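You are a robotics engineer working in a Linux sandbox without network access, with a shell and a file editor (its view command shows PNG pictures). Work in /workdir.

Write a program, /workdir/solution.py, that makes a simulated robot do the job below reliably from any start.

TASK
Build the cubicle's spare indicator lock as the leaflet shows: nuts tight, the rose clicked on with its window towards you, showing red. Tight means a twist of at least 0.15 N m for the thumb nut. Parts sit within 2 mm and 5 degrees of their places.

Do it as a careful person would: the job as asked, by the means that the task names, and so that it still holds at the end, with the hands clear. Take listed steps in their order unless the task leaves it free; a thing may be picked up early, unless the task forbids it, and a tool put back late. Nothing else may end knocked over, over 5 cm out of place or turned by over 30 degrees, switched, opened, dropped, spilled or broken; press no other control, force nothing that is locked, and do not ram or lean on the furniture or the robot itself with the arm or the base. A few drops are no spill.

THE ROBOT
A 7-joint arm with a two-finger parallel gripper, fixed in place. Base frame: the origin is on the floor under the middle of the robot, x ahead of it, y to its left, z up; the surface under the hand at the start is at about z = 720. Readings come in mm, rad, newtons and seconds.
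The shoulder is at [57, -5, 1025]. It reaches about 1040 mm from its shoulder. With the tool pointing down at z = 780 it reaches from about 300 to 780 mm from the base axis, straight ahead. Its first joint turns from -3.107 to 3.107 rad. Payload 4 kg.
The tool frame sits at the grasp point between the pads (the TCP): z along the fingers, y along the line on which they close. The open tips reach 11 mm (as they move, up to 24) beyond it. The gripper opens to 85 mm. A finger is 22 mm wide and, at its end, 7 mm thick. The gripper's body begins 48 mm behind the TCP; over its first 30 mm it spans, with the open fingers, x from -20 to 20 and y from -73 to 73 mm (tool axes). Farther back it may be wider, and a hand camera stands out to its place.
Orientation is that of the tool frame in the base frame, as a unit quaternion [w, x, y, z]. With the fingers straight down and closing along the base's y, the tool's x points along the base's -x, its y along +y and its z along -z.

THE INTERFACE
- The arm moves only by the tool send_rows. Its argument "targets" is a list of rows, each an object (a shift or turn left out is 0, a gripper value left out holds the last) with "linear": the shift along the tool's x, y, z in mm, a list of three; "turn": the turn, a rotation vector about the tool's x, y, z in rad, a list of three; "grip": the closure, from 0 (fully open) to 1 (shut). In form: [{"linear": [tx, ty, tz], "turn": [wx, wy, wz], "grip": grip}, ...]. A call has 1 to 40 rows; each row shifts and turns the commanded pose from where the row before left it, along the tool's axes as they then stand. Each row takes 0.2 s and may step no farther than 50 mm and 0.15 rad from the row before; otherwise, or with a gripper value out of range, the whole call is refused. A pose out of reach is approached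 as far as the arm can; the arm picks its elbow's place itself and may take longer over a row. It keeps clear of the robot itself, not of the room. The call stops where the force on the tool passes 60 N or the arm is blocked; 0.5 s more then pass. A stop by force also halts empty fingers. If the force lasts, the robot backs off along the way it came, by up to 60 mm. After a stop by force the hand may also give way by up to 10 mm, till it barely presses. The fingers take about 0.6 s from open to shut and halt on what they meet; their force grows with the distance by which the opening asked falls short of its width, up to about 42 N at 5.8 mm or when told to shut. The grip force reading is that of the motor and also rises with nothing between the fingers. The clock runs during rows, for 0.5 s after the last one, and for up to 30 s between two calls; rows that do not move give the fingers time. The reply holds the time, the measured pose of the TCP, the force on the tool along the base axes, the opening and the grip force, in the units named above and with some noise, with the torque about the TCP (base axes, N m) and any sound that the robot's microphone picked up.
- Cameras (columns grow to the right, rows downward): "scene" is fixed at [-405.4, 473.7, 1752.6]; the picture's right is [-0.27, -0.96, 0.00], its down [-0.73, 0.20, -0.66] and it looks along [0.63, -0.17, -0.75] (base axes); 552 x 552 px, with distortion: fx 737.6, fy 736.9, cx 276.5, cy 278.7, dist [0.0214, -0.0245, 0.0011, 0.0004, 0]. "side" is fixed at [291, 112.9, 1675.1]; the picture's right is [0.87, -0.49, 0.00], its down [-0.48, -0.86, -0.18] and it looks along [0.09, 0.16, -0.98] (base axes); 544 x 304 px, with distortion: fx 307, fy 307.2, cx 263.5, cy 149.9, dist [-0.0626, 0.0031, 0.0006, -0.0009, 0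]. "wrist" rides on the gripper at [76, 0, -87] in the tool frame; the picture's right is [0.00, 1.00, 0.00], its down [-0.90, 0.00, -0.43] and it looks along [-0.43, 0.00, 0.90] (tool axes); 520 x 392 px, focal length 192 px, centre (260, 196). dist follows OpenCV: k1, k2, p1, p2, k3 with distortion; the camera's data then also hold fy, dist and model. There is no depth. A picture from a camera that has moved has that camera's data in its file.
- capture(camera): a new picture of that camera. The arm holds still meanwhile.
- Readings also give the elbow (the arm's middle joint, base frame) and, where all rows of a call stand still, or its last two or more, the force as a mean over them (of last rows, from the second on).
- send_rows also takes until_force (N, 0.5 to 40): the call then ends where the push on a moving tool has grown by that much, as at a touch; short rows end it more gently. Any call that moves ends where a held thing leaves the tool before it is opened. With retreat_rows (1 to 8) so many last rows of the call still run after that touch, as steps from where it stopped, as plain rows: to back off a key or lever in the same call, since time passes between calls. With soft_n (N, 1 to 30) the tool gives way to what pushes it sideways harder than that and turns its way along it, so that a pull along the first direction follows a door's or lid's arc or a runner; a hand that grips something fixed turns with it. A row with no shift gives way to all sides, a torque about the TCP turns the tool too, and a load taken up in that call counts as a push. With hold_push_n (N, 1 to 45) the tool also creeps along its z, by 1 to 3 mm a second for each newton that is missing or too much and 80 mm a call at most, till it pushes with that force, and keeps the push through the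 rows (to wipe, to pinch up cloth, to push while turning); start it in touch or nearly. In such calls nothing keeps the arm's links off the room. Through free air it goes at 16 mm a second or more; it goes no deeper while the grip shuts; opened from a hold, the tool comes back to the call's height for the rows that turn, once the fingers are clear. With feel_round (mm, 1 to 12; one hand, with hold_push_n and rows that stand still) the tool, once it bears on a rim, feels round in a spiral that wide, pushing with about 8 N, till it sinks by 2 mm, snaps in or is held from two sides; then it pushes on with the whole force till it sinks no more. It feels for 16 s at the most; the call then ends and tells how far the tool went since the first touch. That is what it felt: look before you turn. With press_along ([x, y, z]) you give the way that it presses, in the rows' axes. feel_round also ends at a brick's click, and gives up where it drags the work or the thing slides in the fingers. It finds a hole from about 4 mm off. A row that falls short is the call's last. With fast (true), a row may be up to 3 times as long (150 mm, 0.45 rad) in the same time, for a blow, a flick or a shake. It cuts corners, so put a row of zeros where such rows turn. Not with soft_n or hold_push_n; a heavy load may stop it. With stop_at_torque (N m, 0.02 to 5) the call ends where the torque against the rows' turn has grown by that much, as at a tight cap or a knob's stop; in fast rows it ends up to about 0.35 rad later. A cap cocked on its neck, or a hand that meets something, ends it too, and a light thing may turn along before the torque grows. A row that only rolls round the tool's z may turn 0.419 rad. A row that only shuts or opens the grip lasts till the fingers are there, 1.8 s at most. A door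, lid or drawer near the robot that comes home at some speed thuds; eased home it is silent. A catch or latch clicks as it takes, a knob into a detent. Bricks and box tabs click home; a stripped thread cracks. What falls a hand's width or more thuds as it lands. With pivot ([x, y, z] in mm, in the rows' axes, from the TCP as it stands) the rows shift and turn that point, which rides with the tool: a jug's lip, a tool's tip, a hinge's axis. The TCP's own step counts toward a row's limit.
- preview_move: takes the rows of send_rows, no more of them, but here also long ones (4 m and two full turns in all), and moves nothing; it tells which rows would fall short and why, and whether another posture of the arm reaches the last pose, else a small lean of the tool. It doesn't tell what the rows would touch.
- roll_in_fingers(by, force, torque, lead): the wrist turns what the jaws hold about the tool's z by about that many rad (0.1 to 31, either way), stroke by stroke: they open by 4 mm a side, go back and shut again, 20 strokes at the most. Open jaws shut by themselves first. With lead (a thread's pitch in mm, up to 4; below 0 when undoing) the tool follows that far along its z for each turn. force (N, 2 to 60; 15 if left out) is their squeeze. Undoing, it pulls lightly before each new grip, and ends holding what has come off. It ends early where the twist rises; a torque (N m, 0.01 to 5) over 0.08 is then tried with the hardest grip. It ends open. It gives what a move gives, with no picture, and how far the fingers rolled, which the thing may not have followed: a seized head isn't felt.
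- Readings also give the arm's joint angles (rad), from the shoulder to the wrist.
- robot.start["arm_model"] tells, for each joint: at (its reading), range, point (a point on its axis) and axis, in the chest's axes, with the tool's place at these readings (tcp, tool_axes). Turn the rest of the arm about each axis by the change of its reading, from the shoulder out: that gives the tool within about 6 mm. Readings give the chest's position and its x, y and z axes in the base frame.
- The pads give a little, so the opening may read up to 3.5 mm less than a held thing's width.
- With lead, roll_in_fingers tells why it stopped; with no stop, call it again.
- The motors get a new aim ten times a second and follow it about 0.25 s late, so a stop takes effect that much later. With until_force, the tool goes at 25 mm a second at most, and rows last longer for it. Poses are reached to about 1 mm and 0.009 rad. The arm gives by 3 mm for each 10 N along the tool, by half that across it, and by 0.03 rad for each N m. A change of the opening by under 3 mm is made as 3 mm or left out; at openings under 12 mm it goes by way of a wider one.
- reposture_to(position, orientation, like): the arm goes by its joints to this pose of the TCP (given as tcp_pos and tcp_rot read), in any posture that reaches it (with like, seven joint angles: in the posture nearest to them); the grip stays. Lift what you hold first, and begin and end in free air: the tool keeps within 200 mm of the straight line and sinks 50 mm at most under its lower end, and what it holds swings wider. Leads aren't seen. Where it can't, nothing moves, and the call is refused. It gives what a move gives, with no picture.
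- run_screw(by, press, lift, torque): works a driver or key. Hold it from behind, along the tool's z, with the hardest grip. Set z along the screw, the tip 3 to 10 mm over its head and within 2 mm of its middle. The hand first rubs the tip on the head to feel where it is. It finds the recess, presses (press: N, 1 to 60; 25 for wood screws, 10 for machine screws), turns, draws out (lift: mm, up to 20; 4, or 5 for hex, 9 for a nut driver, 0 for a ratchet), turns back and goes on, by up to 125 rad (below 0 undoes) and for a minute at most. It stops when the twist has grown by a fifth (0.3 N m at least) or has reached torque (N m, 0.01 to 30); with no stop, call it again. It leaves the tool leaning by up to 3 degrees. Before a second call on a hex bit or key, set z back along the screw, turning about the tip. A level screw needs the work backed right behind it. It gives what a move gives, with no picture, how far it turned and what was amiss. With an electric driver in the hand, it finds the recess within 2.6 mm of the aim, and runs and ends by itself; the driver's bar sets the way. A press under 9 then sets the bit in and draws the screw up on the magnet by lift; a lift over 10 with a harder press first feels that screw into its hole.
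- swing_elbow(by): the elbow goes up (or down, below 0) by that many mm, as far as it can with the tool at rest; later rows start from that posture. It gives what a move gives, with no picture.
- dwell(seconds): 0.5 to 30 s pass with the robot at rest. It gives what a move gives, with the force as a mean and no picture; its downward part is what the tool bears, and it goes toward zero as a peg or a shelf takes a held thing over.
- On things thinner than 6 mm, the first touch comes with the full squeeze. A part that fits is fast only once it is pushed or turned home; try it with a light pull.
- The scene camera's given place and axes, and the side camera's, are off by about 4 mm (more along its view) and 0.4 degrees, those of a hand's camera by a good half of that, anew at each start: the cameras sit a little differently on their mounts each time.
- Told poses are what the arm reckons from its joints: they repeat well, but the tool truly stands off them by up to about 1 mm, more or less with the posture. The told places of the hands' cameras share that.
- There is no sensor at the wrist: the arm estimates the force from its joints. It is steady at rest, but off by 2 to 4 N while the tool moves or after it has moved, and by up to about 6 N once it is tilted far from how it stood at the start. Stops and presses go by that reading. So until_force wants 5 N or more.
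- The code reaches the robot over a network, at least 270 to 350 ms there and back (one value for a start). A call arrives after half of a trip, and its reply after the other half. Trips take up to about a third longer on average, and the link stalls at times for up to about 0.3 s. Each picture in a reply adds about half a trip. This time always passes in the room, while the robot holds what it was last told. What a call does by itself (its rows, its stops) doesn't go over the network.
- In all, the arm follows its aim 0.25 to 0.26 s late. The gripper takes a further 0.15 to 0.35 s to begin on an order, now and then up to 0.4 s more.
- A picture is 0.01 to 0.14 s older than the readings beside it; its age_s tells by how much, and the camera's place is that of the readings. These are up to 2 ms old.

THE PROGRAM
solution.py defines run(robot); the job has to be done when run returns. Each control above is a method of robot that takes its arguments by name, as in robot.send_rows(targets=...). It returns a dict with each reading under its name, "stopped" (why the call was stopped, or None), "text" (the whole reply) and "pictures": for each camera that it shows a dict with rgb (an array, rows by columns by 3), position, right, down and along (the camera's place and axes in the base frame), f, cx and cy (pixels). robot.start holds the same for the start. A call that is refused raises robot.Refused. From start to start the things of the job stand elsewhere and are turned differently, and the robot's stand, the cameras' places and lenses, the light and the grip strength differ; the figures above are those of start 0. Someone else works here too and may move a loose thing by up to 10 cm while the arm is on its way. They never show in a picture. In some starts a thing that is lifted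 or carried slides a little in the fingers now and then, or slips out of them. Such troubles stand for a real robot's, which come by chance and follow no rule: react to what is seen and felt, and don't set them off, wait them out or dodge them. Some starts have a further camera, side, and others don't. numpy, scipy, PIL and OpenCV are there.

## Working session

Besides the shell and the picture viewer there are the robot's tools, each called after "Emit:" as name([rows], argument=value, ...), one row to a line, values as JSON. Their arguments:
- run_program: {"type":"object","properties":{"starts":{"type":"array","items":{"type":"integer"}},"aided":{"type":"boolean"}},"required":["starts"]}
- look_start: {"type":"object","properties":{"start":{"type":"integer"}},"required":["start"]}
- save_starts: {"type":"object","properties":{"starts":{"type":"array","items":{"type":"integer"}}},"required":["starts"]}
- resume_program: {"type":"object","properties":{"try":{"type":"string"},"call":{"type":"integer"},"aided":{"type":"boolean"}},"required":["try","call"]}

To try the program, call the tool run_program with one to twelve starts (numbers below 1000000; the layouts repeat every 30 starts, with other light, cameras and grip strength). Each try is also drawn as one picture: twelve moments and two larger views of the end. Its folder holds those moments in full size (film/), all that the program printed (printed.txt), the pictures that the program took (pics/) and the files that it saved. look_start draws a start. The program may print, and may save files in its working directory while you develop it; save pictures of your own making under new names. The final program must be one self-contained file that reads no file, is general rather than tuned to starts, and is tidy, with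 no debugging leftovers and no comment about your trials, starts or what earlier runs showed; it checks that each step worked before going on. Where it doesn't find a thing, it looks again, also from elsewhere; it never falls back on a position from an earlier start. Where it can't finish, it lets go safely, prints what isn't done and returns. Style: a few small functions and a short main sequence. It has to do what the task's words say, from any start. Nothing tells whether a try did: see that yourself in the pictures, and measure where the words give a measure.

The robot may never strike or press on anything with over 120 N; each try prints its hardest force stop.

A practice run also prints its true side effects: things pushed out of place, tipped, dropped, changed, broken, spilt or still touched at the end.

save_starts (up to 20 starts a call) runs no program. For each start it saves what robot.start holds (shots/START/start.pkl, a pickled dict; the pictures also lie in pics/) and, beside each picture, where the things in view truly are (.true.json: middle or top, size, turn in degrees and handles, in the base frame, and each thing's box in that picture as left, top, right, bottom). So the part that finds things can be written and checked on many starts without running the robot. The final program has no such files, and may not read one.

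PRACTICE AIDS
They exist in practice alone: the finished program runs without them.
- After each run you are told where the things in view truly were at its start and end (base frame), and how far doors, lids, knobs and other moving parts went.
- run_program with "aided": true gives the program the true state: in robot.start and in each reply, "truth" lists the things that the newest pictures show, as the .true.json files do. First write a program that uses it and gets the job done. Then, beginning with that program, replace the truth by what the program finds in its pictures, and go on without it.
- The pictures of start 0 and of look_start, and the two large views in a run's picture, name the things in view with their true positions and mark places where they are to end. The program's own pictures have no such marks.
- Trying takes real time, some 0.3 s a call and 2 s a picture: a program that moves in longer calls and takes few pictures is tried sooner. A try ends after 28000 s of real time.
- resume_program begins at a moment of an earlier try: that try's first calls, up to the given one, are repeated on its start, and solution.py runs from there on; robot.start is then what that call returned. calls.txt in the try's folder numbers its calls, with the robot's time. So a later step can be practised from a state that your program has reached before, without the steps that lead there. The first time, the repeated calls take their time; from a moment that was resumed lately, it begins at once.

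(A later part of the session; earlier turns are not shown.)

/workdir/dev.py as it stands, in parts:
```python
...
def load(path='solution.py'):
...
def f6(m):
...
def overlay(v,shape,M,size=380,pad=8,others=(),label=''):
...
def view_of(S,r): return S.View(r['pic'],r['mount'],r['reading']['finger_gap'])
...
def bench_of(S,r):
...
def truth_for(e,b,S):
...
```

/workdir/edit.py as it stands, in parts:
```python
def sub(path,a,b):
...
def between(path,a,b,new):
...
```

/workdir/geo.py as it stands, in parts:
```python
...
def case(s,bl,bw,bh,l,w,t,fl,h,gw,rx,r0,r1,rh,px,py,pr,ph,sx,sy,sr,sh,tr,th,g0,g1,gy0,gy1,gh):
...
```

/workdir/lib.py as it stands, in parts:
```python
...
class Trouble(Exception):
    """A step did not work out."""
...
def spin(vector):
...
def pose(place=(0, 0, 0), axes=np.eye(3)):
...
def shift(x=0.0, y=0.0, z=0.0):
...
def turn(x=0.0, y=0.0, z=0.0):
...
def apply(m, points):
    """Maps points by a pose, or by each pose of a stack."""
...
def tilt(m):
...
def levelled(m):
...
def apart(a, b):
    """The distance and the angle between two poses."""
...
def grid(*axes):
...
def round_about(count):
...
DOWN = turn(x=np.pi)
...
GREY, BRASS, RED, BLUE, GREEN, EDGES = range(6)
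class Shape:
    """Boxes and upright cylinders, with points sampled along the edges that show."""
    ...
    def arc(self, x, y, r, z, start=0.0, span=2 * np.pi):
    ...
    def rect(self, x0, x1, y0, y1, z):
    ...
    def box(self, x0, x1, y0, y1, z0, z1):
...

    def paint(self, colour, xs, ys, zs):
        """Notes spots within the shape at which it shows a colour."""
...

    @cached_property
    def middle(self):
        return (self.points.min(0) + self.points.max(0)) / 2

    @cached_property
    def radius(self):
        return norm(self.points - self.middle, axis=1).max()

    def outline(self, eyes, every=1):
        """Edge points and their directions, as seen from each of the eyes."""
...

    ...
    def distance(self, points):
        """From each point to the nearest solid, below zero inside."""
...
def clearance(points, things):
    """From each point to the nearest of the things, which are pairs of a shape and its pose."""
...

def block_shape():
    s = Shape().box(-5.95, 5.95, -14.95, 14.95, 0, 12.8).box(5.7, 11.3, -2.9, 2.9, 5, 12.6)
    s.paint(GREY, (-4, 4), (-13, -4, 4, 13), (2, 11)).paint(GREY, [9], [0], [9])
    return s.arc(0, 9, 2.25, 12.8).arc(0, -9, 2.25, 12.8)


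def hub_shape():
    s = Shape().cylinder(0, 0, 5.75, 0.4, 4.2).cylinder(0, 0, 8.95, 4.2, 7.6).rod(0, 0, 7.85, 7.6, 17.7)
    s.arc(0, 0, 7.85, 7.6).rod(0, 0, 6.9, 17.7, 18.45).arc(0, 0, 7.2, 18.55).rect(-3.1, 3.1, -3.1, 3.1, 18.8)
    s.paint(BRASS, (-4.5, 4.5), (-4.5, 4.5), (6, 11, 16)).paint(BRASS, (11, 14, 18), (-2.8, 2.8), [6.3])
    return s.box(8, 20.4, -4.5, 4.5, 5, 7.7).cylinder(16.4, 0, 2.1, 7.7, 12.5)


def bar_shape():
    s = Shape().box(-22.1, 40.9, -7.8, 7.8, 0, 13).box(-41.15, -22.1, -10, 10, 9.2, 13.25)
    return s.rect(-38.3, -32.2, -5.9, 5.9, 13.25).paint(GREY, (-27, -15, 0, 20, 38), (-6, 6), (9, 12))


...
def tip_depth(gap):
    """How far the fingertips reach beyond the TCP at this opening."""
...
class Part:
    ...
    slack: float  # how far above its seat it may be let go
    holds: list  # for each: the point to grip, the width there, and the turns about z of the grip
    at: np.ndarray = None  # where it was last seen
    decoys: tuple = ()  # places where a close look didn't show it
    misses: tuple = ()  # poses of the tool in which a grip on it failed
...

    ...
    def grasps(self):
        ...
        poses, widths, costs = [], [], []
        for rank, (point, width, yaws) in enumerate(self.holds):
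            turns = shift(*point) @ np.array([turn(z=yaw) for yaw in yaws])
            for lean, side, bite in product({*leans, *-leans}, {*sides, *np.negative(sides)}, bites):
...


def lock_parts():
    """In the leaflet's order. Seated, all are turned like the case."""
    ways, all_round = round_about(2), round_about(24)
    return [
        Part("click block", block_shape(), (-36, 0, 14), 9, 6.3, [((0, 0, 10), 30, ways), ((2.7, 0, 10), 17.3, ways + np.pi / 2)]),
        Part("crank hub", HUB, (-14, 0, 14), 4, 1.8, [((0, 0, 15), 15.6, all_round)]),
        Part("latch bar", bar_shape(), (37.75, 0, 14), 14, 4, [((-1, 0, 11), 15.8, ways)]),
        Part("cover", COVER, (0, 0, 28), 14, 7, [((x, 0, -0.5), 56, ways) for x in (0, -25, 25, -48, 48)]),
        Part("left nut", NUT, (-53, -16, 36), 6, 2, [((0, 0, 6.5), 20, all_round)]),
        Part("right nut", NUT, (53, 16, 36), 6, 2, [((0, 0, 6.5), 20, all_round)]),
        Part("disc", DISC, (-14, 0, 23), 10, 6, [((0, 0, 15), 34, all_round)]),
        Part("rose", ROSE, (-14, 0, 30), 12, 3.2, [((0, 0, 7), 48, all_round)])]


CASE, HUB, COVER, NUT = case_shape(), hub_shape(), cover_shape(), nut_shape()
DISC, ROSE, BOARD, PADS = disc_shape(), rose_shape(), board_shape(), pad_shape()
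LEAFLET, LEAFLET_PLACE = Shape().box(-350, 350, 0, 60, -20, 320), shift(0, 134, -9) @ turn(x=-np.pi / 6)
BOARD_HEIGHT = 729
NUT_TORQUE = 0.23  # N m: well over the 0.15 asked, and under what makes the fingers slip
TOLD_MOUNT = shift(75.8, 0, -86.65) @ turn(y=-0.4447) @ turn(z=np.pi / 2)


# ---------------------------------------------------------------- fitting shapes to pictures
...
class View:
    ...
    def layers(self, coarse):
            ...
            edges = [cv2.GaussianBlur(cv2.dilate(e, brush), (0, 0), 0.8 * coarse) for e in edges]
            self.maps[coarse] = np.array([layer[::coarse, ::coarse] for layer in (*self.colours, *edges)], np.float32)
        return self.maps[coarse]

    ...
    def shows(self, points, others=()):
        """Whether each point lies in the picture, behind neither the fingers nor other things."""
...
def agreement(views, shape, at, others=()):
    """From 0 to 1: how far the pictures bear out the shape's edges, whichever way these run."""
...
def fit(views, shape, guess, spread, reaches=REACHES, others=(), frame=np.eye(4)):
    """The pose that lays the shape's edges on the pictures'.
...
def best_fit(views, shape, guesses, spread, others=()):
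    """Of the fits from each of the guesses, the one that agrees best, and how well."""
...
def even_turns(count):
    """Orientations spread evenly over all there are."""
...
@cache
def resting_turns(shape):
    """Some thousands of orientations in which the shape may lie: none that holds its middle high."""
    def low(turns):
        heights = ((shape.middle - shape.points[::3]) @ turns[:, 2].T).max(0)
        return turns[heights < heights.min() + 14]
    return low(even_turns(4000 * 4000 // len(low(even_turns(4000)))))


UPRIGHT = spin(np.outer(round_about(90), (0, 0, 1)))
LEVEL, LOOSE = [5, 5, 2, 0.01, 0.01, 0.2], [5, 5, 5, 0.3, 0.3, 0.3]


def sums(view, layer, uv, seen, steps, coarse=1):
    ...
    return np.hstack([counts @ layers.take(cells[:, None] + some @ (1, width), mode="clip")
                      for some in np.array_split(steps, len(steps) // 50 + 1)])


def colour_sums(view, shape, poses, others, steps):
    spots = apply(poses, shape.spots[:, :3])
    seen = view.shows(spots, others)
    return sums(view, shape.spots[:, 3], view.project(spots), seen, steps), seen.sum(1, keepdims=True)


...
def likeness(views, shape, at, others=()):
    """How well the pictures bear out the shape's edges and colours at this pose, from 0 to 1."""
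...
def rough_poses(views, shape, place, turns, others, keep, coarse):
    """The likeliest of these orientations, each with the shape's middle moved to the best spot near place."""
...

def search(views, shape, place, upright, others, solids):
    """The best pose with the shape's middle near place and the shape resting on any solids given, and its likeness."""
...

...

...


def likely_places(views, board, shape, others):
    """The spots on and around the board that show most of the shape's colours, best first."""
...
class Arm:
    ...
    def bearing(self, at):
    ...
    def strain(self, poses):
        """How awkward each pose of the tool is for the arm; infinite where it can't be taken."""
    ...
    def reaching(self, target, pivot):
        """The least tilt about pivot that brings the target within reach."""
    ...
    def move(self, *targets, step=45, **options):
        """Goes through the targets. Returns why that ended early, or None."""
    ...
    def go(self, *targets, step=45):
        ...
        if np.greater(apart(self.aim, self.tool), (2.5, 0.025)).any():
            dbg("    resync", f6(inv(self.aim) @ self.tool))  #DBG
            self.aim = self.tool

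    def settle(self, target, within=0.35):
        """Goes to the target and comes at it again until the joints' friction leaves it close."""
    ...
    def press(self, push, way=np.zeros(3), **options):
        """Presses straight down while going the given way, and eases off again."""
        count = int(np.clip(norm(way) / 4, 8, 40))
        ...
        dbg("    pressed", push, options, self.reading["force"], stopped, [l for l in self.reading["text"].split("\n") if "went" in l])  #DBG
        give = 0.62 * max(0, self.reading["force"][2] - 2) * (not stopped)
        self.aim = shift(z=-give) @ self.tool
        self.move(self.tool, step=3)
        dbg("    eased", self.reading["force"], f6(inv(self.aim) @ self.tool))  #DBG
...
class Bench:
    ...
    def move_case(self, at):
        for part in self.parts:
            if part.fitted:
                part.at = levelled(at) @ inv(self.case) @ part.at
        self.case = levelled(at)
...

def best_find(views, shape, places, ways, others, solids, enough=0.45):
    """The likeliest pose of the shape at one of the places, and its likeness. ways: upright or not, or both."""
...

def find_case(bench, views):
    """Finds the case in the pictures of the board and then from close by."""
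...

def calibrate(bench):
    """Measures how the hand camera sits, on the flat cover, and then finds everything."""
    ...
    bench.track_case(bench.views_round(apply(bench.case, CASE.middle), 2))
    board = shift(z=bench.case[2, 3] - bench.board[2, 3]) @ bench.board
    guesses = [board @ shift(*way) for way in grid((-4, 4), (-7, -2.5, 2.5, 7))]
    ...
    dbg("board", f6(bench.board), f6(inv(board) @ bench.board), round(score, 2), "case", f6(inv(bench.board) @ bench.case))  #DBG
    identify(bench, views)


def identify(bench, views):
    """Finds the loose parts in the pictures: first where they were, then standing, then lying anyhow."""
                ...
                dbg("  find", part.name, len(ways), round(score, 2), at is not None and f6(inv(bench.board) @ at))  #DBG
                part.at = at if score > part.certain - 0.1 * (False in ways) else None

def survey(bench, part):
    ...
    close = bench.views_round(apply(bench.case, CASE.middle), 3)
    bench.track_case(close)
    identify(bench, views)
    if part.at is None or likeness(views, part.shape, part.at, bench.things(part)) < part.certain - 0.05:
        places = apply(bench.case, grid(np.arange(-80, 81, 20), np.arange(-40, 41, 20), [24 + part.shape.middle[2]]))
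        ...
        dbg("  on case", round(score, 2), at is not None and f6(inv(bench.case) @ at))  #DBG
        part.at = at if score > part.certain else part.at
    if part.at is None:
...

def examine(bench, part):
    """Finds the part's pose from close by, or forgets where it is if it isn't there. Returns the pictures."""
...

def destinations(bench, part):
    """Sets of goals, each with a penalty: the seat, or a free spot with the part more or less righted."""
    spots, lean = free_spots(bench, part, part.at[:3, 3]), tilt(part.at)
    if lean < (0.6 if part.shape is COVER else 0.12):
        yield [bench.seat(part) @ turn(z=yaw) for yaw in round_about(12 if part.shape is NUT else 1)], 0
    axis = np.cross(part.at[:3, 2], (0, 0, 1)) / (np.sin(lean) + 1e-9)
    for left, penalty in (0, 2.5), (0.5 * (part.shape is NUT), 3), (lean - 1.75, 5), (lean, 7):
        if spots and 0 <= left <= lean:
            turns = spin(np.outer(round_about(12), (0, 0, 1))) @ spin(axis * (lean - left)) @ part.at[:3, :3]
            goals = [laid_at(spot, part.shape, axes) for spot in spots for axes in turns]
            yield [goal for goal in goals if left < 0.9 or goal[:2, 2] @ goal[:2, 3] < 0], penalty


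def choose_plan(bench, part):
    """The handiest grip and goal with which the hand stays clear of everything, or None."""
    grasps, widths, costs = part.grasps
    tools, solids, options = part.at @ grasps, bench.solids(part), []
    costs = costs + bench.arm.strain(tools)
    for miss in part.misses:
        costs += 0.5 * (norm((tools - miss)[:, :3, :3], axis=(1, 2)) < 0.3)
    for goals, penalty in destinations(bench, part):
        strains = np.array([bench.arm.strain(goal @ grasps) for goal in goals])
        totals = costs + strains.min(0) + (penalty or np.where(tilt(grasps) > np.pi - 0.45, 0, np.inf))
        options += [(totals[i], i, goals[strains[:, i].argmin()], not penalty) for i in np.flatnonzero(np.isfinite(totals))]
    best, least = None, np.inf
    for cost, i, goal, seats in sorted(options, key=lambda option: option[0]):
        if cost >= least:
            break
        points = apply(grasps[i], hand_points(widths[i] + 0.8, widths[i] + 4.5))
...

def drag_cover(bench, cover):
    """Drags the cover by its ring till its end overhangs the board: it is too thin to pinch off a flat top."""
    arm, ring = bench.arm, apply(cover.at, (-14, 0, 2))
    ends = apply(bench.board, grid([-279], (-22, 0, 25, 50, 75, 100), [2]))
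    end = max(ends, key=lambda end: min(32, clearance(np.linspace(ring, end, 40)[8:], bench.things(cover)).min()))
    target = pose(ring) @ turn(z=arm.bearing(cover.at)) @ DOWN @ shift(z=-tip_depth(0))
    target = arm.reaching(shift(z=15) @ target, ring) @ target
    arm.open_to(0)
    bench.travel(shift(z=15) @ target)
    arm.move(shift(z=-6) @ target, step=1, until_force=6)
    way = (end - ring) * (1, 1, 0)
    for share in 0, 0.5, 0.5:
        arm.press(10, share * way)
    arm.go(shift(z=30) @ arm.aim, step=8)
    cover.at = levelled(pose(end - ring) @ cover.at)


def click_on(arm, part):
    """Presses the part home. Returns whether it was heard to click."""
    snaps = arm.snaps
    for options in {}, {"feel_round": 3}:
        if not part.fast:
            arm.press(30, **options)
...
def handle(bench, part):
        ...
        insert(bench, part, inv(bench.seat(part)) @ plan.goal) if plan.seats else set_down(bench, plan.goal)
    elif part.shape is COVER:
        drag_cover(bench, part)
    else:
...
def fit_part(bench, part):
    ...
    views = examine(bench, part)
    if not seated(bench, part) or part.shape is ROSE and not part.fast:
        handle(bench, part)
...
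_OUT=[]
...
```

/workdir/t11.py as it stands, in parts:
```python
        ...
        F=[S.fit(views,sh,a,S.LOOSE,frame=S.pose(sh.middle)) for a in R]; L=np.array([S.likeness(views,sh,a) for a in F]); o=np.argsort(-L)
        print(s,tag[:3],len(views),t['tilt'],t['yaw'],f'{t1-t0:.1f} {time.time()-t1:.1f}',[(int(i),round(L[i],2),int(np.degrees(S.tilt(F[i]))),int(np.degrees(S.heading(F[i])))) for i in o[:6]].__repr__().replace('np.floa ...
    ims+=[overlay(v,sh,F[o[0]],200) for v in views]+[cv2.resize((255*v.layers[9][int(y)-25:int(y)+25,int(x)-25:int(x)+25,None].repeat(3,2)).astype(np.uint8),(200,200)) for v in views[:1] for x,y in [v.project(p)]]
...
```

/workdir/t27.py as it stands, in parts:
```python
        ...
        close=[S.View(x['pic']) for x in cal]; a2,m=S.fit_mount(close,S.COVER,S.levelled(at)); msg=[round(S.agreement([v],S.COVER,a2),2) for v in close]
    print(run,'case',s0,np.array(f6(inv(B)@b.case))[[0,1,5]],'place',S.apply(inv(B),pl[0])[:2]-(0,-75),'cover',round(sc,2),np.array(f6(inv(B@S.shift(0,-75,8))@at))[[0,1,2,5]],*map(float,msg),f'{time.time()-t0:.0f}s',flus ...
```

```bash
cd /workdir && export OMP_NUM_THREADS=1 OPENBLAS_NUM_THREADS=1 && cat > e1.py <<'EOF'
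from edit import *
# ---- shapes
sub('src/b_shape.py','''    def outline(self, eyes, every=1):''','''    @cached_property
    def centroid(self):
        cells = self.middle + grid(*[np.linspace(-1, 1, 41) * self.radius] * 3)
        return cells[self.distance(cells) < 0].mean(0)

    def outline(self, eyes, every=1):''')
P='src/c_parts.py'
between(P,'def block_shape','def hub_shape','''def block_shape():
    s = Shape().box(-5.95, 5.95, -14.95, 14.95, 0, 12.8).box(5.7, 11.4, -2.9, 2.9, 4.4, 12.6)
    for y, z in grid((-9, 9), (0, 12.8)):
        s.arc(0, y, 2.25, z)
    for z in (4.4, 12.6) * 2:  # the tongue alone tells which way is up, so it counts threefold
        s.rect(6, 11.4, -2.9, 2.9, z)
    return s.paint(GREY, (-4, 4), (-13, -4, 4, 13), (2, 11)).paint(GREY, [9], [0], [9])


''')
sub(P,'''    return s.rect(-38.3, -32.2, -5.9, 5.9, 13.25).paint(GREY''','''    s.rect(-38.3, -32.2, -5.9, 5.9, 9.2).rect(-38.3, -32.2, -5.9, 5.9, 13.25)
    return s.paint(GREY''')
sub(P,'''    holds: list  # for each: the point to grip, the width there, and the turns about z of the grip
''','''    leeway: float  # a tilt from which it falls back upright
    holds: list  # for each: a frame at the point to grip, z out of the part; the width; the turns about that z
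''')
sub(P,'''        for rank, (point, width, yaws) in enumerate(self.holds):
            turns = shift(*point) @''','''        for rank, (frame, width, yaws) in enumerate(self.holds):
            turns = frame @''')
between(P,'def lock_parts','CASE, HUB','''def lock_parts():
    """In the leaflet's order. Seated, all are turned like the case."""
    ways, all_round = round_about(2), round_about(24)
    block = [(shift(z=10), 30, ways), (shift(2.7, 0, 10), 17.3, ways + np.pi / 2), (shift(z=2.8) @ DOWN, 30, ways)]
    hub = [(shift(z=15), 15.6, all_round), (shift(z=6) @ DOWN, 17.9, all_round)]
    bar = [(shift(-1, 0, 11), 15.8, ways), (shift(-1, 0, 2) @ DOWN, 15.8, ways)]
    bar += [(shift(7, 6.3 * k, 6.5) @ turn(x=-k * np.pi / 2), 13, ways) for k in (-1, 1)]
    cover = [(shift(x, 0, -0.5), 56, ways) for x in (0, -25, 25, -48, 48)]
    nut = [(shift(z=6.5), 20, all_round), (shift(z=5.5) @ DOWN, 20, all_round)]
    disc = [(shift(z=15), 34, all_round), (shift(z=13) @ DOWN, 34, all_round)]
    rose = [(shift(z=7), 48, all_round), (shift(z=7) @ DOWN, 48, all_round)]
    return [Part("click block", block_shape(), (-36, 0, 14), 9, 6.3, 0.3, block),
            Part("crank hub", HUB, (-14, 0, 14), 4, 1.8, 0.2, hub),
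            Part("latch bar", bar_shape(), (37.75, 0, 14), 14, 4, 0.65, bar),
            Part("cover", COVER, (0, 0, 28), 14, 7, 0, cover),
            Part("left nut", NUT, (-53, -16, 36), 6, 2, 0.5, nut),
            Part("right nut", NUT, (53, 16, 36), 6, 2, 0.5, nut),
            Part("disc", DISC, (-14, 0, 23), 10, 6, 0.1, disc),
            Part("rose", ROSE, (-14, 0, 30), 12, 3.2, 0.5, rose)]


''')
# ---- vision memory
sub('src/d_vision.py','''np.array([layer[::coarse, ::coarse] for layer in (*self.colours, *edges)], np.float32)''','''np.array([255 * layer[::coarse, ::coarse] for layer in (*self.colours, *edges)], np.uint8)''')
P='src/e_search.py'
sub(P,'''                      for some in np.array_split(steps, len(steps) // 50 + 1)])''','''                      for some in np.array_split(steps, len(steps) // 50 + 1)]) / 255''')
between(P,'@cache\ndef resting_turns','LEVEL, LOOSE','''@cache
def resting_turns(shape):
    """Some thousands of orientations in which the shape may lie: none that holds its middle high."""
    def low(turns):
        heights = ((shape.middle - shape.points[::6]) @ turns[:, 2].T).max(0)
        return turns[(heights < heights.min() + 14) & ((turns[:, 2, 2] > 0) | (shape is not COVER))]
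    faces = spin(np.pi / 2 * np.array([(1, 0, 0), (2, 0, 0), (3, 0, 0), (0, 1, 0), (0, 3, 0)]))
    return low(np.vstack([even_turns(3500 * 3500 // len(low(even_turns(3500)))), *(UPRIGHT @ face for face in faces)]))


UPRIGHT = spin(np.outer(round_about(90), (0, 0, 1)))
''')
between(P,'def search(','def likely_places','''def twins(shape, at):
    """The poses half a turn from this one, in which the shape may look much the same."""
    flips = [turn(z=np.pi)] + [turn(x=np.pi), turn(y=np.pi)] * (shape is not COVER)
    return [at @ pose(centre) @ flip @ pose(-centre) for flip in flips for centre in (shape.middle, shape.centroid)]


def polish(views, shape, guess, others, spread=LOOSE, reaches=(2, 2, 1.5, 1.5, 1, 1, 1)):
    """The pose fitted from a close guess, and its likeness."""
    at = fit(views, shape, guess, spread, reaches, others, pose(shape.middle))
    return at, likeness(views, shape, at, others)


def search(views, shape, place, upright, others, solids):
    """The best pose with the shape's middle near place and the shape resting on any solids given, and its likeness."""
    views = sorted((view for view in views if view.shows(place[None]).all()),
                   key=lambda view: norm(view.camera[:3, 3] - place))[:4]
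    if not views:
        return None, 0
    turns, spread, keep = (UPRIGHT, LEVEL, 3) if upright else (resting_turns(shape), LOOSE, 14)
    coarse = 1 if upright or shape.radius < 24 else 2

    def judged(guess, *reaches):
        at, score = polish(views, shape, guess, others, spread, *reaches)
        points = apply(at, shape.points)
        rests = not solids or clearance(points, solids).min() < 4.5 and clearance(points, solids[:1]).min() > -4.5
        return at, rests * score * (0.85 if tilt(at) > 2.2 and shape is not NUT else 1)

    rough = rough_poses(views, shape, place, turns, others, keep, coarse)
    best, _ = max((judged(at, (4, 4)[:2 * coarse - 2] + (3, 2, 1.5, 1, 1)) for at in rough), key=second)
    return max(map(judged, [best, *twins(shape, best)[:2 if upright else 6]]), key=second)


def best_find(views, shape, places, ways, others, solids, enough=0.45):
    """The likeliest pose of the shape at one of the places, and its likeness. ways: upright or not, or both."""
    def better(best, place, upright):
        if best[1] >= enough:
            return best
        at, score = search(views, shape, place, upright, others, solids)
        return max(best, (at, score * (1 if upright else 0.9), place), key=second)

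    best = None, 0, None
    for place, upright in product(places, ways):
        best = better(best, place, upright)
    for _ in range(2):  # a find off the middle of a search may be only the fringe of the part
        if best[1] > 0.15 and norm(apply(best[0], shape.middle) - best[2]) > 3:
            best = better(best, apply(best[0], shape.middle), ways[-1])
    return best[:2]


''')
P='src/g_bench.py'
between(P,'def best_find','def find_case','')
between(P,'    board = shift(z=bench.case[2, 3]','    identify(bench, views)\n\n\ndef identify','    track_board(bench, views)\n')
sub(P,'def calibrate(bench):','''def track_board(bench, views):
    board = shift(z=bench.case[2, 3] - bench.board[2, 3]) @ bench.board
    guesses = [board @ shift(*way) for way in grid((-4, 4), (-7, -2.5, 2.5, 7))]
    bench.board, score = best_fit(views, BOARD, guesses, [9, 9, 0.01, 1e-4, 1e-4, 0.05])
    dbg("board", f6(bench.board), f6(inv(board) @ bench.board), round(score, 2), "case", f6(inv(bench.board) @ bench.case))  #DBG


def calibrate(bench):''')
sub(P,'''    bench.track_case(close)
    identify''','''    bench.track_case(close)
    track_board(bench, views)
    identify''')
sub(P,'part.at = at if score > part.certain else part.at','part.at = at if score > 0.3 else part.at')
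between(P,'def examine(',None,'''def right_way_round(views, part, at, others):
    """The pose, or the twin of it that the pictures bear out better. A nut's ends look alike: it keeps its way up."""
    if part.shape is NUT:
        kept = at[:, 2] @ part.at[:, 2] * part.tracked
        return at @ NUT_FLIP if (kept if abs(kept) > 0.7 else at[2, 2]) < 0 else at
    rivals = [polish(views, part.shape, twin, others) for twin in twins(part.shape, at)]
    dbg("  twins", round(likeness(views, part.shape, at, others), 2), [round(r[1], 2) for r in rivals])  #DBG
    return max((at, 1.03 * likeness(views, part.shape, at, others)), *rivals, key=second)[0]


def examine(bench, part):
    """Finds the part's pose from close by, or forgets where it is if it isn't there. Returns the pictures."""
    place, shape = apply(part.at, part.shape.middle), part.shape
    views = bench.views_round(place, 3)
    if bench.over_case(part):
        bench.track_case(views)
        ways = [shift(z=z) for z in (-6, -3, 0, 3, 6)] + [turn(z=yaw) for yaw in (-0.12, 0.12)]
        others, guesses = bench.things(part), [bench.seat(part) @ way for way in ways]
        at, score = best_fit(views, shape, guesses, [2, 2, 2, 0.05, 0.05, 0.1], others)
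        dbg("  sits", part.name, f6(inv(bench.seat(part)) @ at), round(score, 2), round(likeness(views, shape, at, others), 2))  #DBG
        if likeness(views, shape, at, others) > 0.27:
            part.at = right_way_round(views, part, at, others)
            if seated(bench, part):
                return views
    others = bench.things(part)
    scene = [place], [True, False], others, bench.solids(part)
    at, score = max(best_find(views, shape, *scene, enough=0.53), polish(views, shape, part.at, others), key=second)
    rival = {NUT: HUB, HUB: NUT}.get(shape)
    dbg("  examine", part.name, round(score, 2), at is not None and f6(inv(bench.board) @ at))  #DBG
    if score < 0.28 or rival and score < 0.45 and best_find(views, rival, *scene)[1] > score + 0.06:
        part.at, part.tracked, part.decoys = None, False, (*part.decoys, place)
        raise Trouble(f"the {part.name} is not where it was")
    at = right_way_round(views, part, at, others)
    level = fit(views, shape, levelled(at), [3, 3, 3, 0.001, 0.001, 0.1], (1.5, 1, 1), others)
    part.at, part.tracked, part.decoys = level if tilt(at) < 0.06 else at, True, ()
    return views
''')
sub(P,'''                part.at = at if score > part.certain - 0.1 * (False in ways) else None''','''                part.at, part.tracked = at if score > part.certain - 0.1 * (False in ways) else None, False''')
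sub('src/c_parts.py','''    decoys: tuple''','''    tracked: bool = False  # whether it has been followed to there since a close look
    decoys: tuple''')
sub('src/c_parts.py','BOARD_HEIGHT = 729','NUT_FLIP = shift(z=12) @ DOWN\nBOARD_HEIGHT = 729')
# ---- plan
P='src/h_plan.py'
between(P,'def destinations','    best, least = None','''def destinations(bench, part):
    """Sets of goals, each with a penalty: the seat, or a free spot with the part more or less righted."""
    spots, lean, shape = free_spots(bench, part, part.at[:3, 3]), tilt(part.at), part.shape
    if lean < (0.6 if shape is COVER else 0.12):
        yield [bench.seat(part) @ turn(z=yaw) for yaw in round_about(12 if shape is NUT else 1)], 0
    axis = np.cross(part.at[:3, 2], (0, 0, 1)) / (np.sin(lean) + 1e-9)
    ways = [(spin(axis * (lean - left)) @ part.at[:3, :3], penalty)
            for left, penalty in ((0, 2.5), (part.leeway, 3), (lean, 7)) if 0 <= lean - left < 1.9]
    if lean > 1.9:  # too far over to be righted at once: it goes on its side first, heavy end down
        sides = spin((0, np.pi / 2, 0)) @ spin(np.outer(round_about(4), (0, 0, 1)))
        ways += [(axes, 4) for axes in sides if axes[2] @ (shape.centroid - shape.middle) < 0.5]
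    for axes, penalty in ways if spots and shape is not COVER else ():
        goals = [laid_at(spot, shape, yaw @ axes) for spot in spots for yaw in spin(np.outer(round_about(12), (0, 0, 1)))]
        yield [goal for goal in goals if abs(axes[2, 2]) > 0.6 or goal[:2, 2] @ goal[:2, 3] < 0], penalty


def choose_plan(bench, part):
    """The handiest grip and goal with which the hand stays clear of everything, or None."""
    strains = bench.arm.strain(part.at @ part.grasps[0])
    grasps, widths, costs, strains = (a[np.isfinite(strains)] for a in (*part.grasps, strains))
    costs, solids, options = costs + strains, bench.solids(part), []
    for miss in part.misses:
        costs += 0.5 * (norm((part.at @ grasps - miss)[:, :3, :3], axis=(1, 2)) < 0.3)
    for goals, penalty in destinations(bench, part):
        strains = np.array([bench.arm.strain(goal @ grasps) for goal in goals])
        totals = costs + strains.min(0) + (penalty or np.where(tilt(grasps) > np.pi - 0.45, 0, np.inf))
        options += [(totals[i], i, goals[strains[:, i].argmin()], not penalty) for i in np.flatnonzero(np.isfinite(totals))]
''')
# ---- steps
P='src/i_steps.py'
between(P,'def drag_cover','def click_on','''def drag_cover(bench, cover):
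    """Drags the cover by its ring back onto its rest, or else over the board's end: it can't be pinched off a flat top."""
    arm, ring = bench.arm, apply(cover.at, (-14, 0, 2))
    x, y, _ = apply(inv(bench.board), ring)
    lane = [(x, -22), (-170, -22)] * bool(x > -170) + [(-279, max(y, 0))]
    stops = apply(bench.board, [(*stop, 0) for stop in ([(x, -75)] if y < -30 and abs(x + 14) < 50 else lane)])
    target = pose(ring) @ turn(z=arm.bearing(cover.at)) @ DOWN @ shift(z=-tip_depth(0))
    target = arm.reaching(shift(z=15) @ target, ring) @ target
    arm.open_to(0)
    bench.travel(shift(z=15) @ target)
    arm.move(shift(z=-6) @ target, step=1, until_force=6)
    arm.press(10)
    for stop in stops:
        way = (stop - apply(cover.at, (-14, 0, 2))) * (1, 1, 0)
        for _ in range(count := int(norm(way) / 25) + 1):
            cover.at = pose(way / count) @ cover.at
            if arm.press(10, way / count) > 12:
                raise Trouble("the cover has caught on something")
    arm.go(shift(z=30) @ arm.aim, step=8)


''')
sub(P,'    elif part.shape is COVER:\n','    elif part.shape is COVER and not bench.over_case(part):\n')
between(P,'    if not seated(bench, part) or part.shape is ROSE','    else:\n        part.fitted','''    low = (inv(bench.seat(part)) @ part.at)[2, 3] < -4.5
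    if not seated(bench, part) or part.shape is ROSE and not part.fast:
        handle(bench, part)
    elif part.shape is NUT and not (part.fast and low):
        tighten(bench, part)
        if low and not part.fast:  # it slid down the stud and takes no hold, so it is upside down
            part.at = part.at @ NUT_FLIP
''')
P='src/f_arm.py'
sub(P,'"""Presses straight down while going the given way, and eases off again."""','"""Presses straight down while going the given way, and eases off again. Returns the force from the side."""')
sub(P,'''        give = 0.62 * max(0, self.reading["force"][2] - 2) * (not stopped)
        self.aim = shift(z=-give) @ self.tool
''','''        *sideways, upward = self.reading["force"]
        self.aim = shift(z=-0.62 * max(0, upward - 2) * (not stopped)) @ self.tool
''')
sub(P,'''f6(inv(self.aim) @ self.tool))  #DBG

    def open_to''','''f6(inv(self.aim) @ self.tool))  #DBG
        return norm(sideways)

    def open_to''')
EOF
cp -r src src_021b && python e1.py && ./mk.sh lib.py tail.py && cat > t40.py <<'EOF'
"""offline examine on the logged triples: args: word[,word] [run substring]"""
from dev import *
import time,resource
S=load('lib.py'); E=pickle.load(open(sys.argv[3] if len(sys.argv)>3 else 'ex.pkl','rb'))
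E=[e for e in E if any(w in e['name'] for w in sys.argv[1].split(',')) and any(k in f"{e['run']}:{e['n']}:" for k in sys.argv[2].split(','))]
for e in E:
    b=bench_of(S,e['recs'][0]); p,t=truth_for(e,b,S); views=[view_of(S,r) for r in e['recs']]
    b.views_round=lambda *a:views; S._OUT.clear(); t0=time.time()
    try: S.examine(b,p); res=f"tilt {np.degrees(S.tilt(p.at)):.0f} seated {S.seated(b,p)} d {np.round(S.apart(p.at,e['after']),2).tolist() if e['after'] is not None else None}"
    except S.Trouble as x: res=str(x)
    print(e['run'],e['n'],e['name'],'T',t and t['tilt'],'|',res,'|',' '.join(l.split('[')[0] if 'exam' in l else l for l in S._OUT if 'twins' in l or 'examine' in l).replace('np.float64',''),f'{time.time()-t0:.0f}s')
print('maxrss',resource.getrusage(0).ru_maxrss//1024)
EOF
python t40.py block,bar start91:109,start91:136,start97:,start105:2
```

```text
021_start105 233 latch bar T 90 | tilt 82 seated False d None |   examine latch bar 0.29    twins 0.29 [(0.18), (0.14), (0.25), (0.24), (0.14), (0.14)] 10s
021_start105 265 latch bar T 90 | the latch bar is not where it was |   examine latch bar 0.2  22s
021_start105 297 latch bar T 90 | the latch bar is not where it was |   examine latch bar 0.21  23s
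021_start91 109 click block T 180 | tilt 179 seated False d [12.77, 3.14] |   examine click block 0.49    twins 0.49 [(0.14), (0.43), (0.56), (0.56), (0.13), (0.44)] 8s
021_start91 136 click block T 180 | tilt 180 seated False d [12.76, 3.14] |   twins 0.47 [(0.17), (0.4), (0.55), (0.55), (0.2), (0.39)]   examine click block 0.55    twins 0.55 [(0.21), (0.42), (0.47), (0.47), (0.17), (0.39)] 30s
021_start97 35 click block T 0 | tilt 0 seated False d [0.05, 0.0] |   examine click block 0.62    twins 0.62 [(0.14), (0.43), (0.49), (0.49), (0.14), (0.44)] 2s
021_start97 76 click block T 0 | tilt 0 seated False d [0.08, 3.14] |   examine click block 0.63    twins 0.63 [(0.14), (0.46), (0.5), (0.5), (0.09), (0.49)] 2s
021_start97 100 click block T 0 | tilt 0 seated False d [0.13, 3.14] |   twins 0.39 [(0.16), (0.54), (0.41), (0.41), (0.21), (0.46)]   examine click block 0.54    twins 0.54 [(0.18), (0.39), (0.47), (0.47), (0.16), (0.41)] 9s
021_start97 183 latch bar T 0 | tilt 0 seated False d [0.0, 0.0] |   examine latch bar 0.52    twins 0.52 [(0.23), (0.22), (0.22), (0.22), (0.13), (0.15)] 10s
021_start97 225 latch bar T 180 | tilt 178 seated False d [15.06, 3.1] |   examine latch bar 0.3    twins 0.3 [(0.21), (0.19), (0.33), (0.32), (0.15), (0.15)] 11s
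021_start97 250 latch bar T 180 | tilt 178 seated False d [13.64, 3.12] |   examine latch bar 0.36    twins 0.36 [(0.25), (0.23), (0.46), (0.46), (0.22), (0.19)] 24s
021_start97 279 latch bar T 180 | tilt 178 seated False d [13.51, 3.12] |   examine latch bar 0.38    twins 0.38 [(0.25), (0.23), (0.46), (0.46), (0.22), (0.16)] 10s
021_start97 319 latch bar T 180 | tilt 0 seated False d [0.0, 0.0] |   examine latch bar 0.37    twins 0.37 [(0.21), (0.2), (0.37), (0.37), (0.15), (0.15)] 11s
021_start97 346 latch bar T 180 | tilt 178 seated False d [13.6, 3.11] |   examine latch bar 0.4    twins 0.4 [(0.29), (0.24), (0.47), (0.47), (0.26), (0.2)] 11s
021_start97 376 latch bar T 180 | tilt 177 seated False d [13.47, 3.11] |   examine latch bar 0.37    twins 0.42 [(0.24), (0.23), (0.47), (0.47), (0.23), (0.2)] 25s
021_start97 403 latch bar T 174 | tilt 1 seated True d [0.0, 0.0] |   twins 0.35 [(0.17), (0.22), (0.32), (0.27), (0.2), (0.2)] 7s
maxrss 1003
```

```bash
cd /workdir && export OMP_NUM_THREADS=1 OPENBLAS_NUM_THREADS=1 && cat > t41.py <<'EOF'
from dev import *
S=load('lib.py'); E=pickle.load(open('ex.pkl','rb')); D=[]; ims=[]
keys=[('021_start105',233),('021_start97',319),('021_start97',346),('021_start97',250),('021_start97',225),('021_start97',183),('017_start32',98),('017_start56',261),('021_start100',292),('021_start91',220),('017_start50',140),('017_start82',124)]
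for e in E:
    if (e['run'],e['n']) not in keys: continue
    b=bench_of(S,e['recs'][0]); p,t=truth_for(e,b,S); views=[view_of(S,r) for r in e['recs']]; o=b.things(p)
    if t['tilt']==90: b.views_round=lambda *a:views; S.examine(b,p); at=p.at
    elif t['tilt']>170: at=S.levelled(e['after'])@S.shift(z=13.1)@S.DOWN; at[2,3]=b.board[2,3]+13.1
    else: at=e['after']
    at=S.fit(views,p.shape,at,S.LOOSE,others=o,frame=S.pose(p.shape.middle)); D.append((e['recs'],at,t['tilt']))
    print(e['run'],e['n'],t['tilt'],round(S.likeness(views,p.shape,at,o),2),f6(S.inv(b.board)@at))
    if (e['run'],e['n']) in keys[:2]: ims+=[overlay(v,p.shape,at,520,8,o) for v in views]
pickle.dump(D,open('bars.pkl','wb'))
cv2.imwrite('v/a.png',grid(ims,3))
EOF
python t41.py
```

```text
017_start32 98 0 0.52 [-149.42, -49.98, -0.54, -0.38, 1.37, 177.32]
017_start50 140 0 0.51 [37.55, 50.77, 13.8, 0.36, -0.44, 0.31]
017_start56 261 0 0.58 [-183.83, 40.35, 0.56, 0.27, -0.15, 10.36]
017_start82 124 0 0.54 [38.63, 51.17, 13.9, 1.48, -1.06, 0.15]
021_start100 292 12 0.58 [-113.99, 48.19, 5.12, 0.04, -12.09, -5.84]
021_start105 233 90 0.29 [-98.8, 17.69, 8.4, 71.38, -47.19, -57.29]
021_start91 220 0 0.59 [-185.85, 40.7, 0.06, 2.42, -0.17, 10.16]
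021_start97 183 0 0.52 [-167.51, -20.17, 0.09, -0.61, 1.12, -93.65]
021_start97 225 180 0.36 [-199.73, -15.19, 12.89, -128.7, 125.19, 2.39]
021_start97 250 180 0.46 [-180.27, 26.4, 13.41, 128.8, -125.5, -2.9]
021_start97 319 180 0.37 [-168.02, 26.26, 13.25, 135.16, -118.56, -2.59]
021_start97 346 180 0.47 [-168.32, 24.49, 13.26, 134.68, -118.66, -3.4]
```

View /workdir/v/a.png

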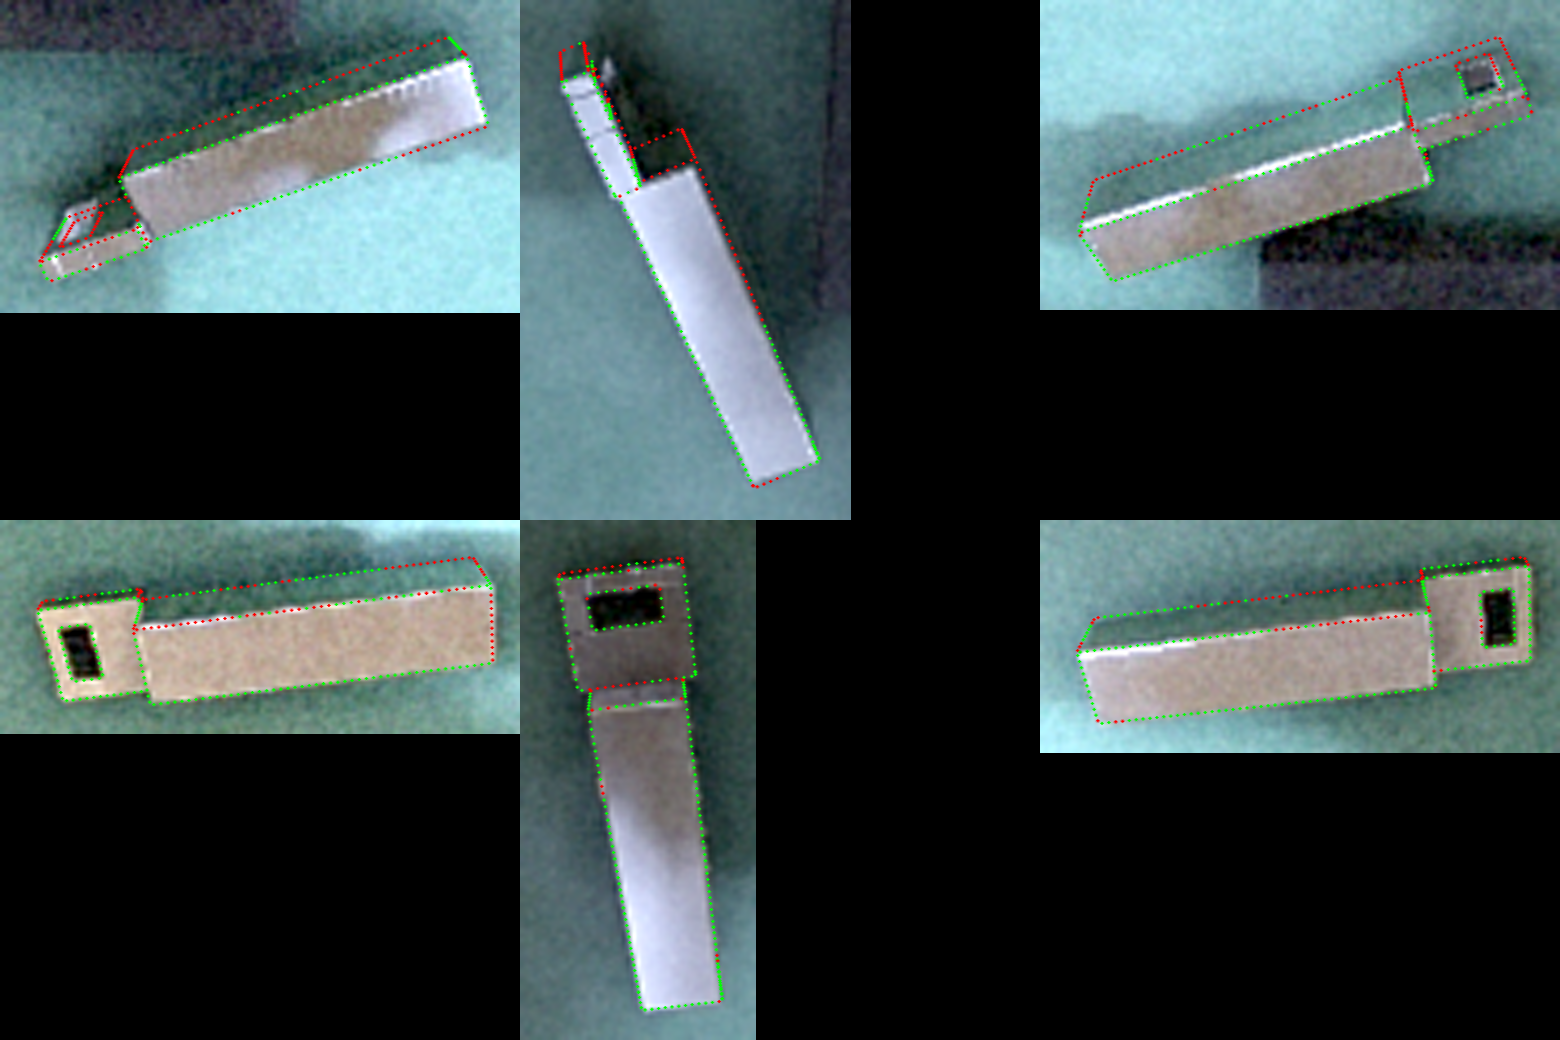

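```bash
cd /workdir && export OMP_NUM_THREADS=1 OPENBLAS_NUM_THREADS=1 && cat > e2.py <<'EOF'
from edit import *
sub('src/e_search.py','''    spots = apply(poses, shape.spots[:, :3])
    seen = view.shows(spots, others)
''','''    spots = apply(poses, shape.spots[:, :3])
    on_top = shape.distance(shape.spots[:, :3] + 4 * poses[:, None, 2, :3]) > 0  # steel sides mirror the green board
    seen = view.shows(spots, others) & (on_top | (shape.spots[:, 3] != GREY))
''')
sub('src/c_parts.py','''    return s.paint(GREY, (-27, -15, 0, 20, 38), (-6, 6), (9, 12))''','''    return s.paint(GREY, (-15, 0, 20, 38), (-5.5, 5.5), (2, 11)).paint(GREY, [-27], (-7, 7), [11])''')
EOF
python e2.py && ./mk.sh lib.py tail.py && cat > t42.py <<'EOF'
from dev import *
S=load('lib.py'); D=pickle.load(open('bars.pkl','rb'))
for recs,at,T in D:
    b=bench_of(S,recs[0]); p=b.parts[2]; views=[view_of(S,r) for r in recs]; o=b.things(p); sh=p.shape
    a,s=S.polish(views,sh,at,o); print(T,round(s,2),round(S.agreement(views,sh,a,o),2),[round(S.polish(views,sh,t,o)[1],2) for t in S.twins(sh,a)[2:4]])
    if T==90:
        for d in np.radians([0,4,8,12,16]):
            for k in -1,1:
                g=at@S.shift(0,7.8,6.5)@S.turn(x=k*d)@S.shift(0,-7.8,-6.5); a,s=S.polish(views,sh,g,o); print('   ',round(np.degrees(S.tilt(g))),round(np.degrees(S.tilt(a))),round(s,2),round(S.agreement(views,sh,a,o),2))
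EOF
python t42.py | sed 's/np.float64//g'
```

```text
0 0.52 0.52 [(0.32), (0.33)]
0 0.51 0.51 [(0.36), (0.36)]
0 0.58 0.58 [(0.33), (0.33)]
0 0.54 0.54 [(0.39), (0.39)]
12 0.58 0.58 [(0.4), (0.4)]
90 0.37 0.37 [(0.27), (0.27)]
    81 81 0.37 0.37
    81 81 0.37 0.37
    77 79 0.37 0.37
    85 85 0.38 0.38
    73 79 0.37 0.37
    89 88 0.41 0.41
    69 76 0.36 0.36
    93 90 0.41 0.41
    65 63 0.29 0.29
    97 91 0.4 0.4
0 0.59 0.59 [(0.37), (0.36)]
0 0.52 0.52 [(0.29), (0.29)]
180 0.48 0.48 [(0.33), (0.32)]
180 0.53 0.53 [(0.37), (0.36)]
180 0.5 0.5 [(0.37), (0.36)]
180 0.55 0.55 [(0.42), (0.41)]
```

```bash
cd /workdir && export OMP_NUM_THREADS=1 OPENBLAS_NUM_THREADS=1 && cat > e3.py <<'EOF'
from edit import *
sub('src/e_search.py','''def polish(views''','''def squared(shape, at):
    """The nearest pose in which the shape lies on one of its faces."""
    k, middle = abs(at[2, :3]).argmax(), apply(at, shape.middle)
    return pose(middle, spin(np.cross(at[:3, k] * np.sign(at[2, k]), (0, 0, 1)))) @ pose(-middle) @ at


def polish(views''')
sub('src/g_bench.py','''    rivals = [polish(views, part.shape, twin, others) for twin in twins(part.shape, at)]''','''    rivals = [polish(views, part.shape, guess, others) for guess in (*twins(part.shape, at), squared(part.shape, at))]''')
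EOF
python e3.py && ./mk.sh lib.py tail.py && python - <<'EOF'
import pickle
E=pickle.load(open('ex.pkl','rb'))
import collections
for w in 'block hub bar cover nut disc rose'.split():
    pickle.dump([e for e in E if w in e['name']],open(f'ex_{w}.pkl','wb'))
print(collections.Counter(e['name'] for e in E))
EOF
rm ex.pkl; (python t40.py hub 017 ex_hub.pkl; python t40.py rose 017 ex_rose.pkl; python t40.py block 017 ex_block.pkl) > o1.txt 2>&1 & (python t40.py disc 017 ex_disc.pkl; python t40.py cover 017,021_start106,021_start108 ex_cover.pkl; python t40.py bar 017,105:233 ex_bar.pkl) > o2.txt 2>&1; wait; cat > cmp.py <<'EOF'
import sys,re
for l in sys.stdin:
    m=re.search(r'(\S+) (\d+) (.*) T (\S+) \| (.*?) \|(.*)',l)
    if not m: print(l.strip()); continue
    tw=re.findall(r'twins ([\d.]+) \[(.*?)\]',m[6]); r=[(float(a),max(map(float,re.findall(r'[\d.]+',b)[:-1]))) for a,b in tw]
    print(m[1][2:].replace('start',''),m[2],m[3].split()[-1],'T'+m[4],m[5].replace('seated ','').replace('False','-').replace('True','S'),*[f'{a}/{b}' for a,b in r],l.split()[-1],end=' ; ')
EOF
cat o1.txt o2.txt | python cmp.py
```

```text
Counter({'cover': 102, 'left nut': 96, 'crank hub': 72, 'latch bar': 64, 'right nut': 60, 'click block': 53, 'rose': 31, 'disc': 29})
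Still running in the background as job /tmp/bash_jobs.1000/6c114a7a94e8 (pid 7322).
```

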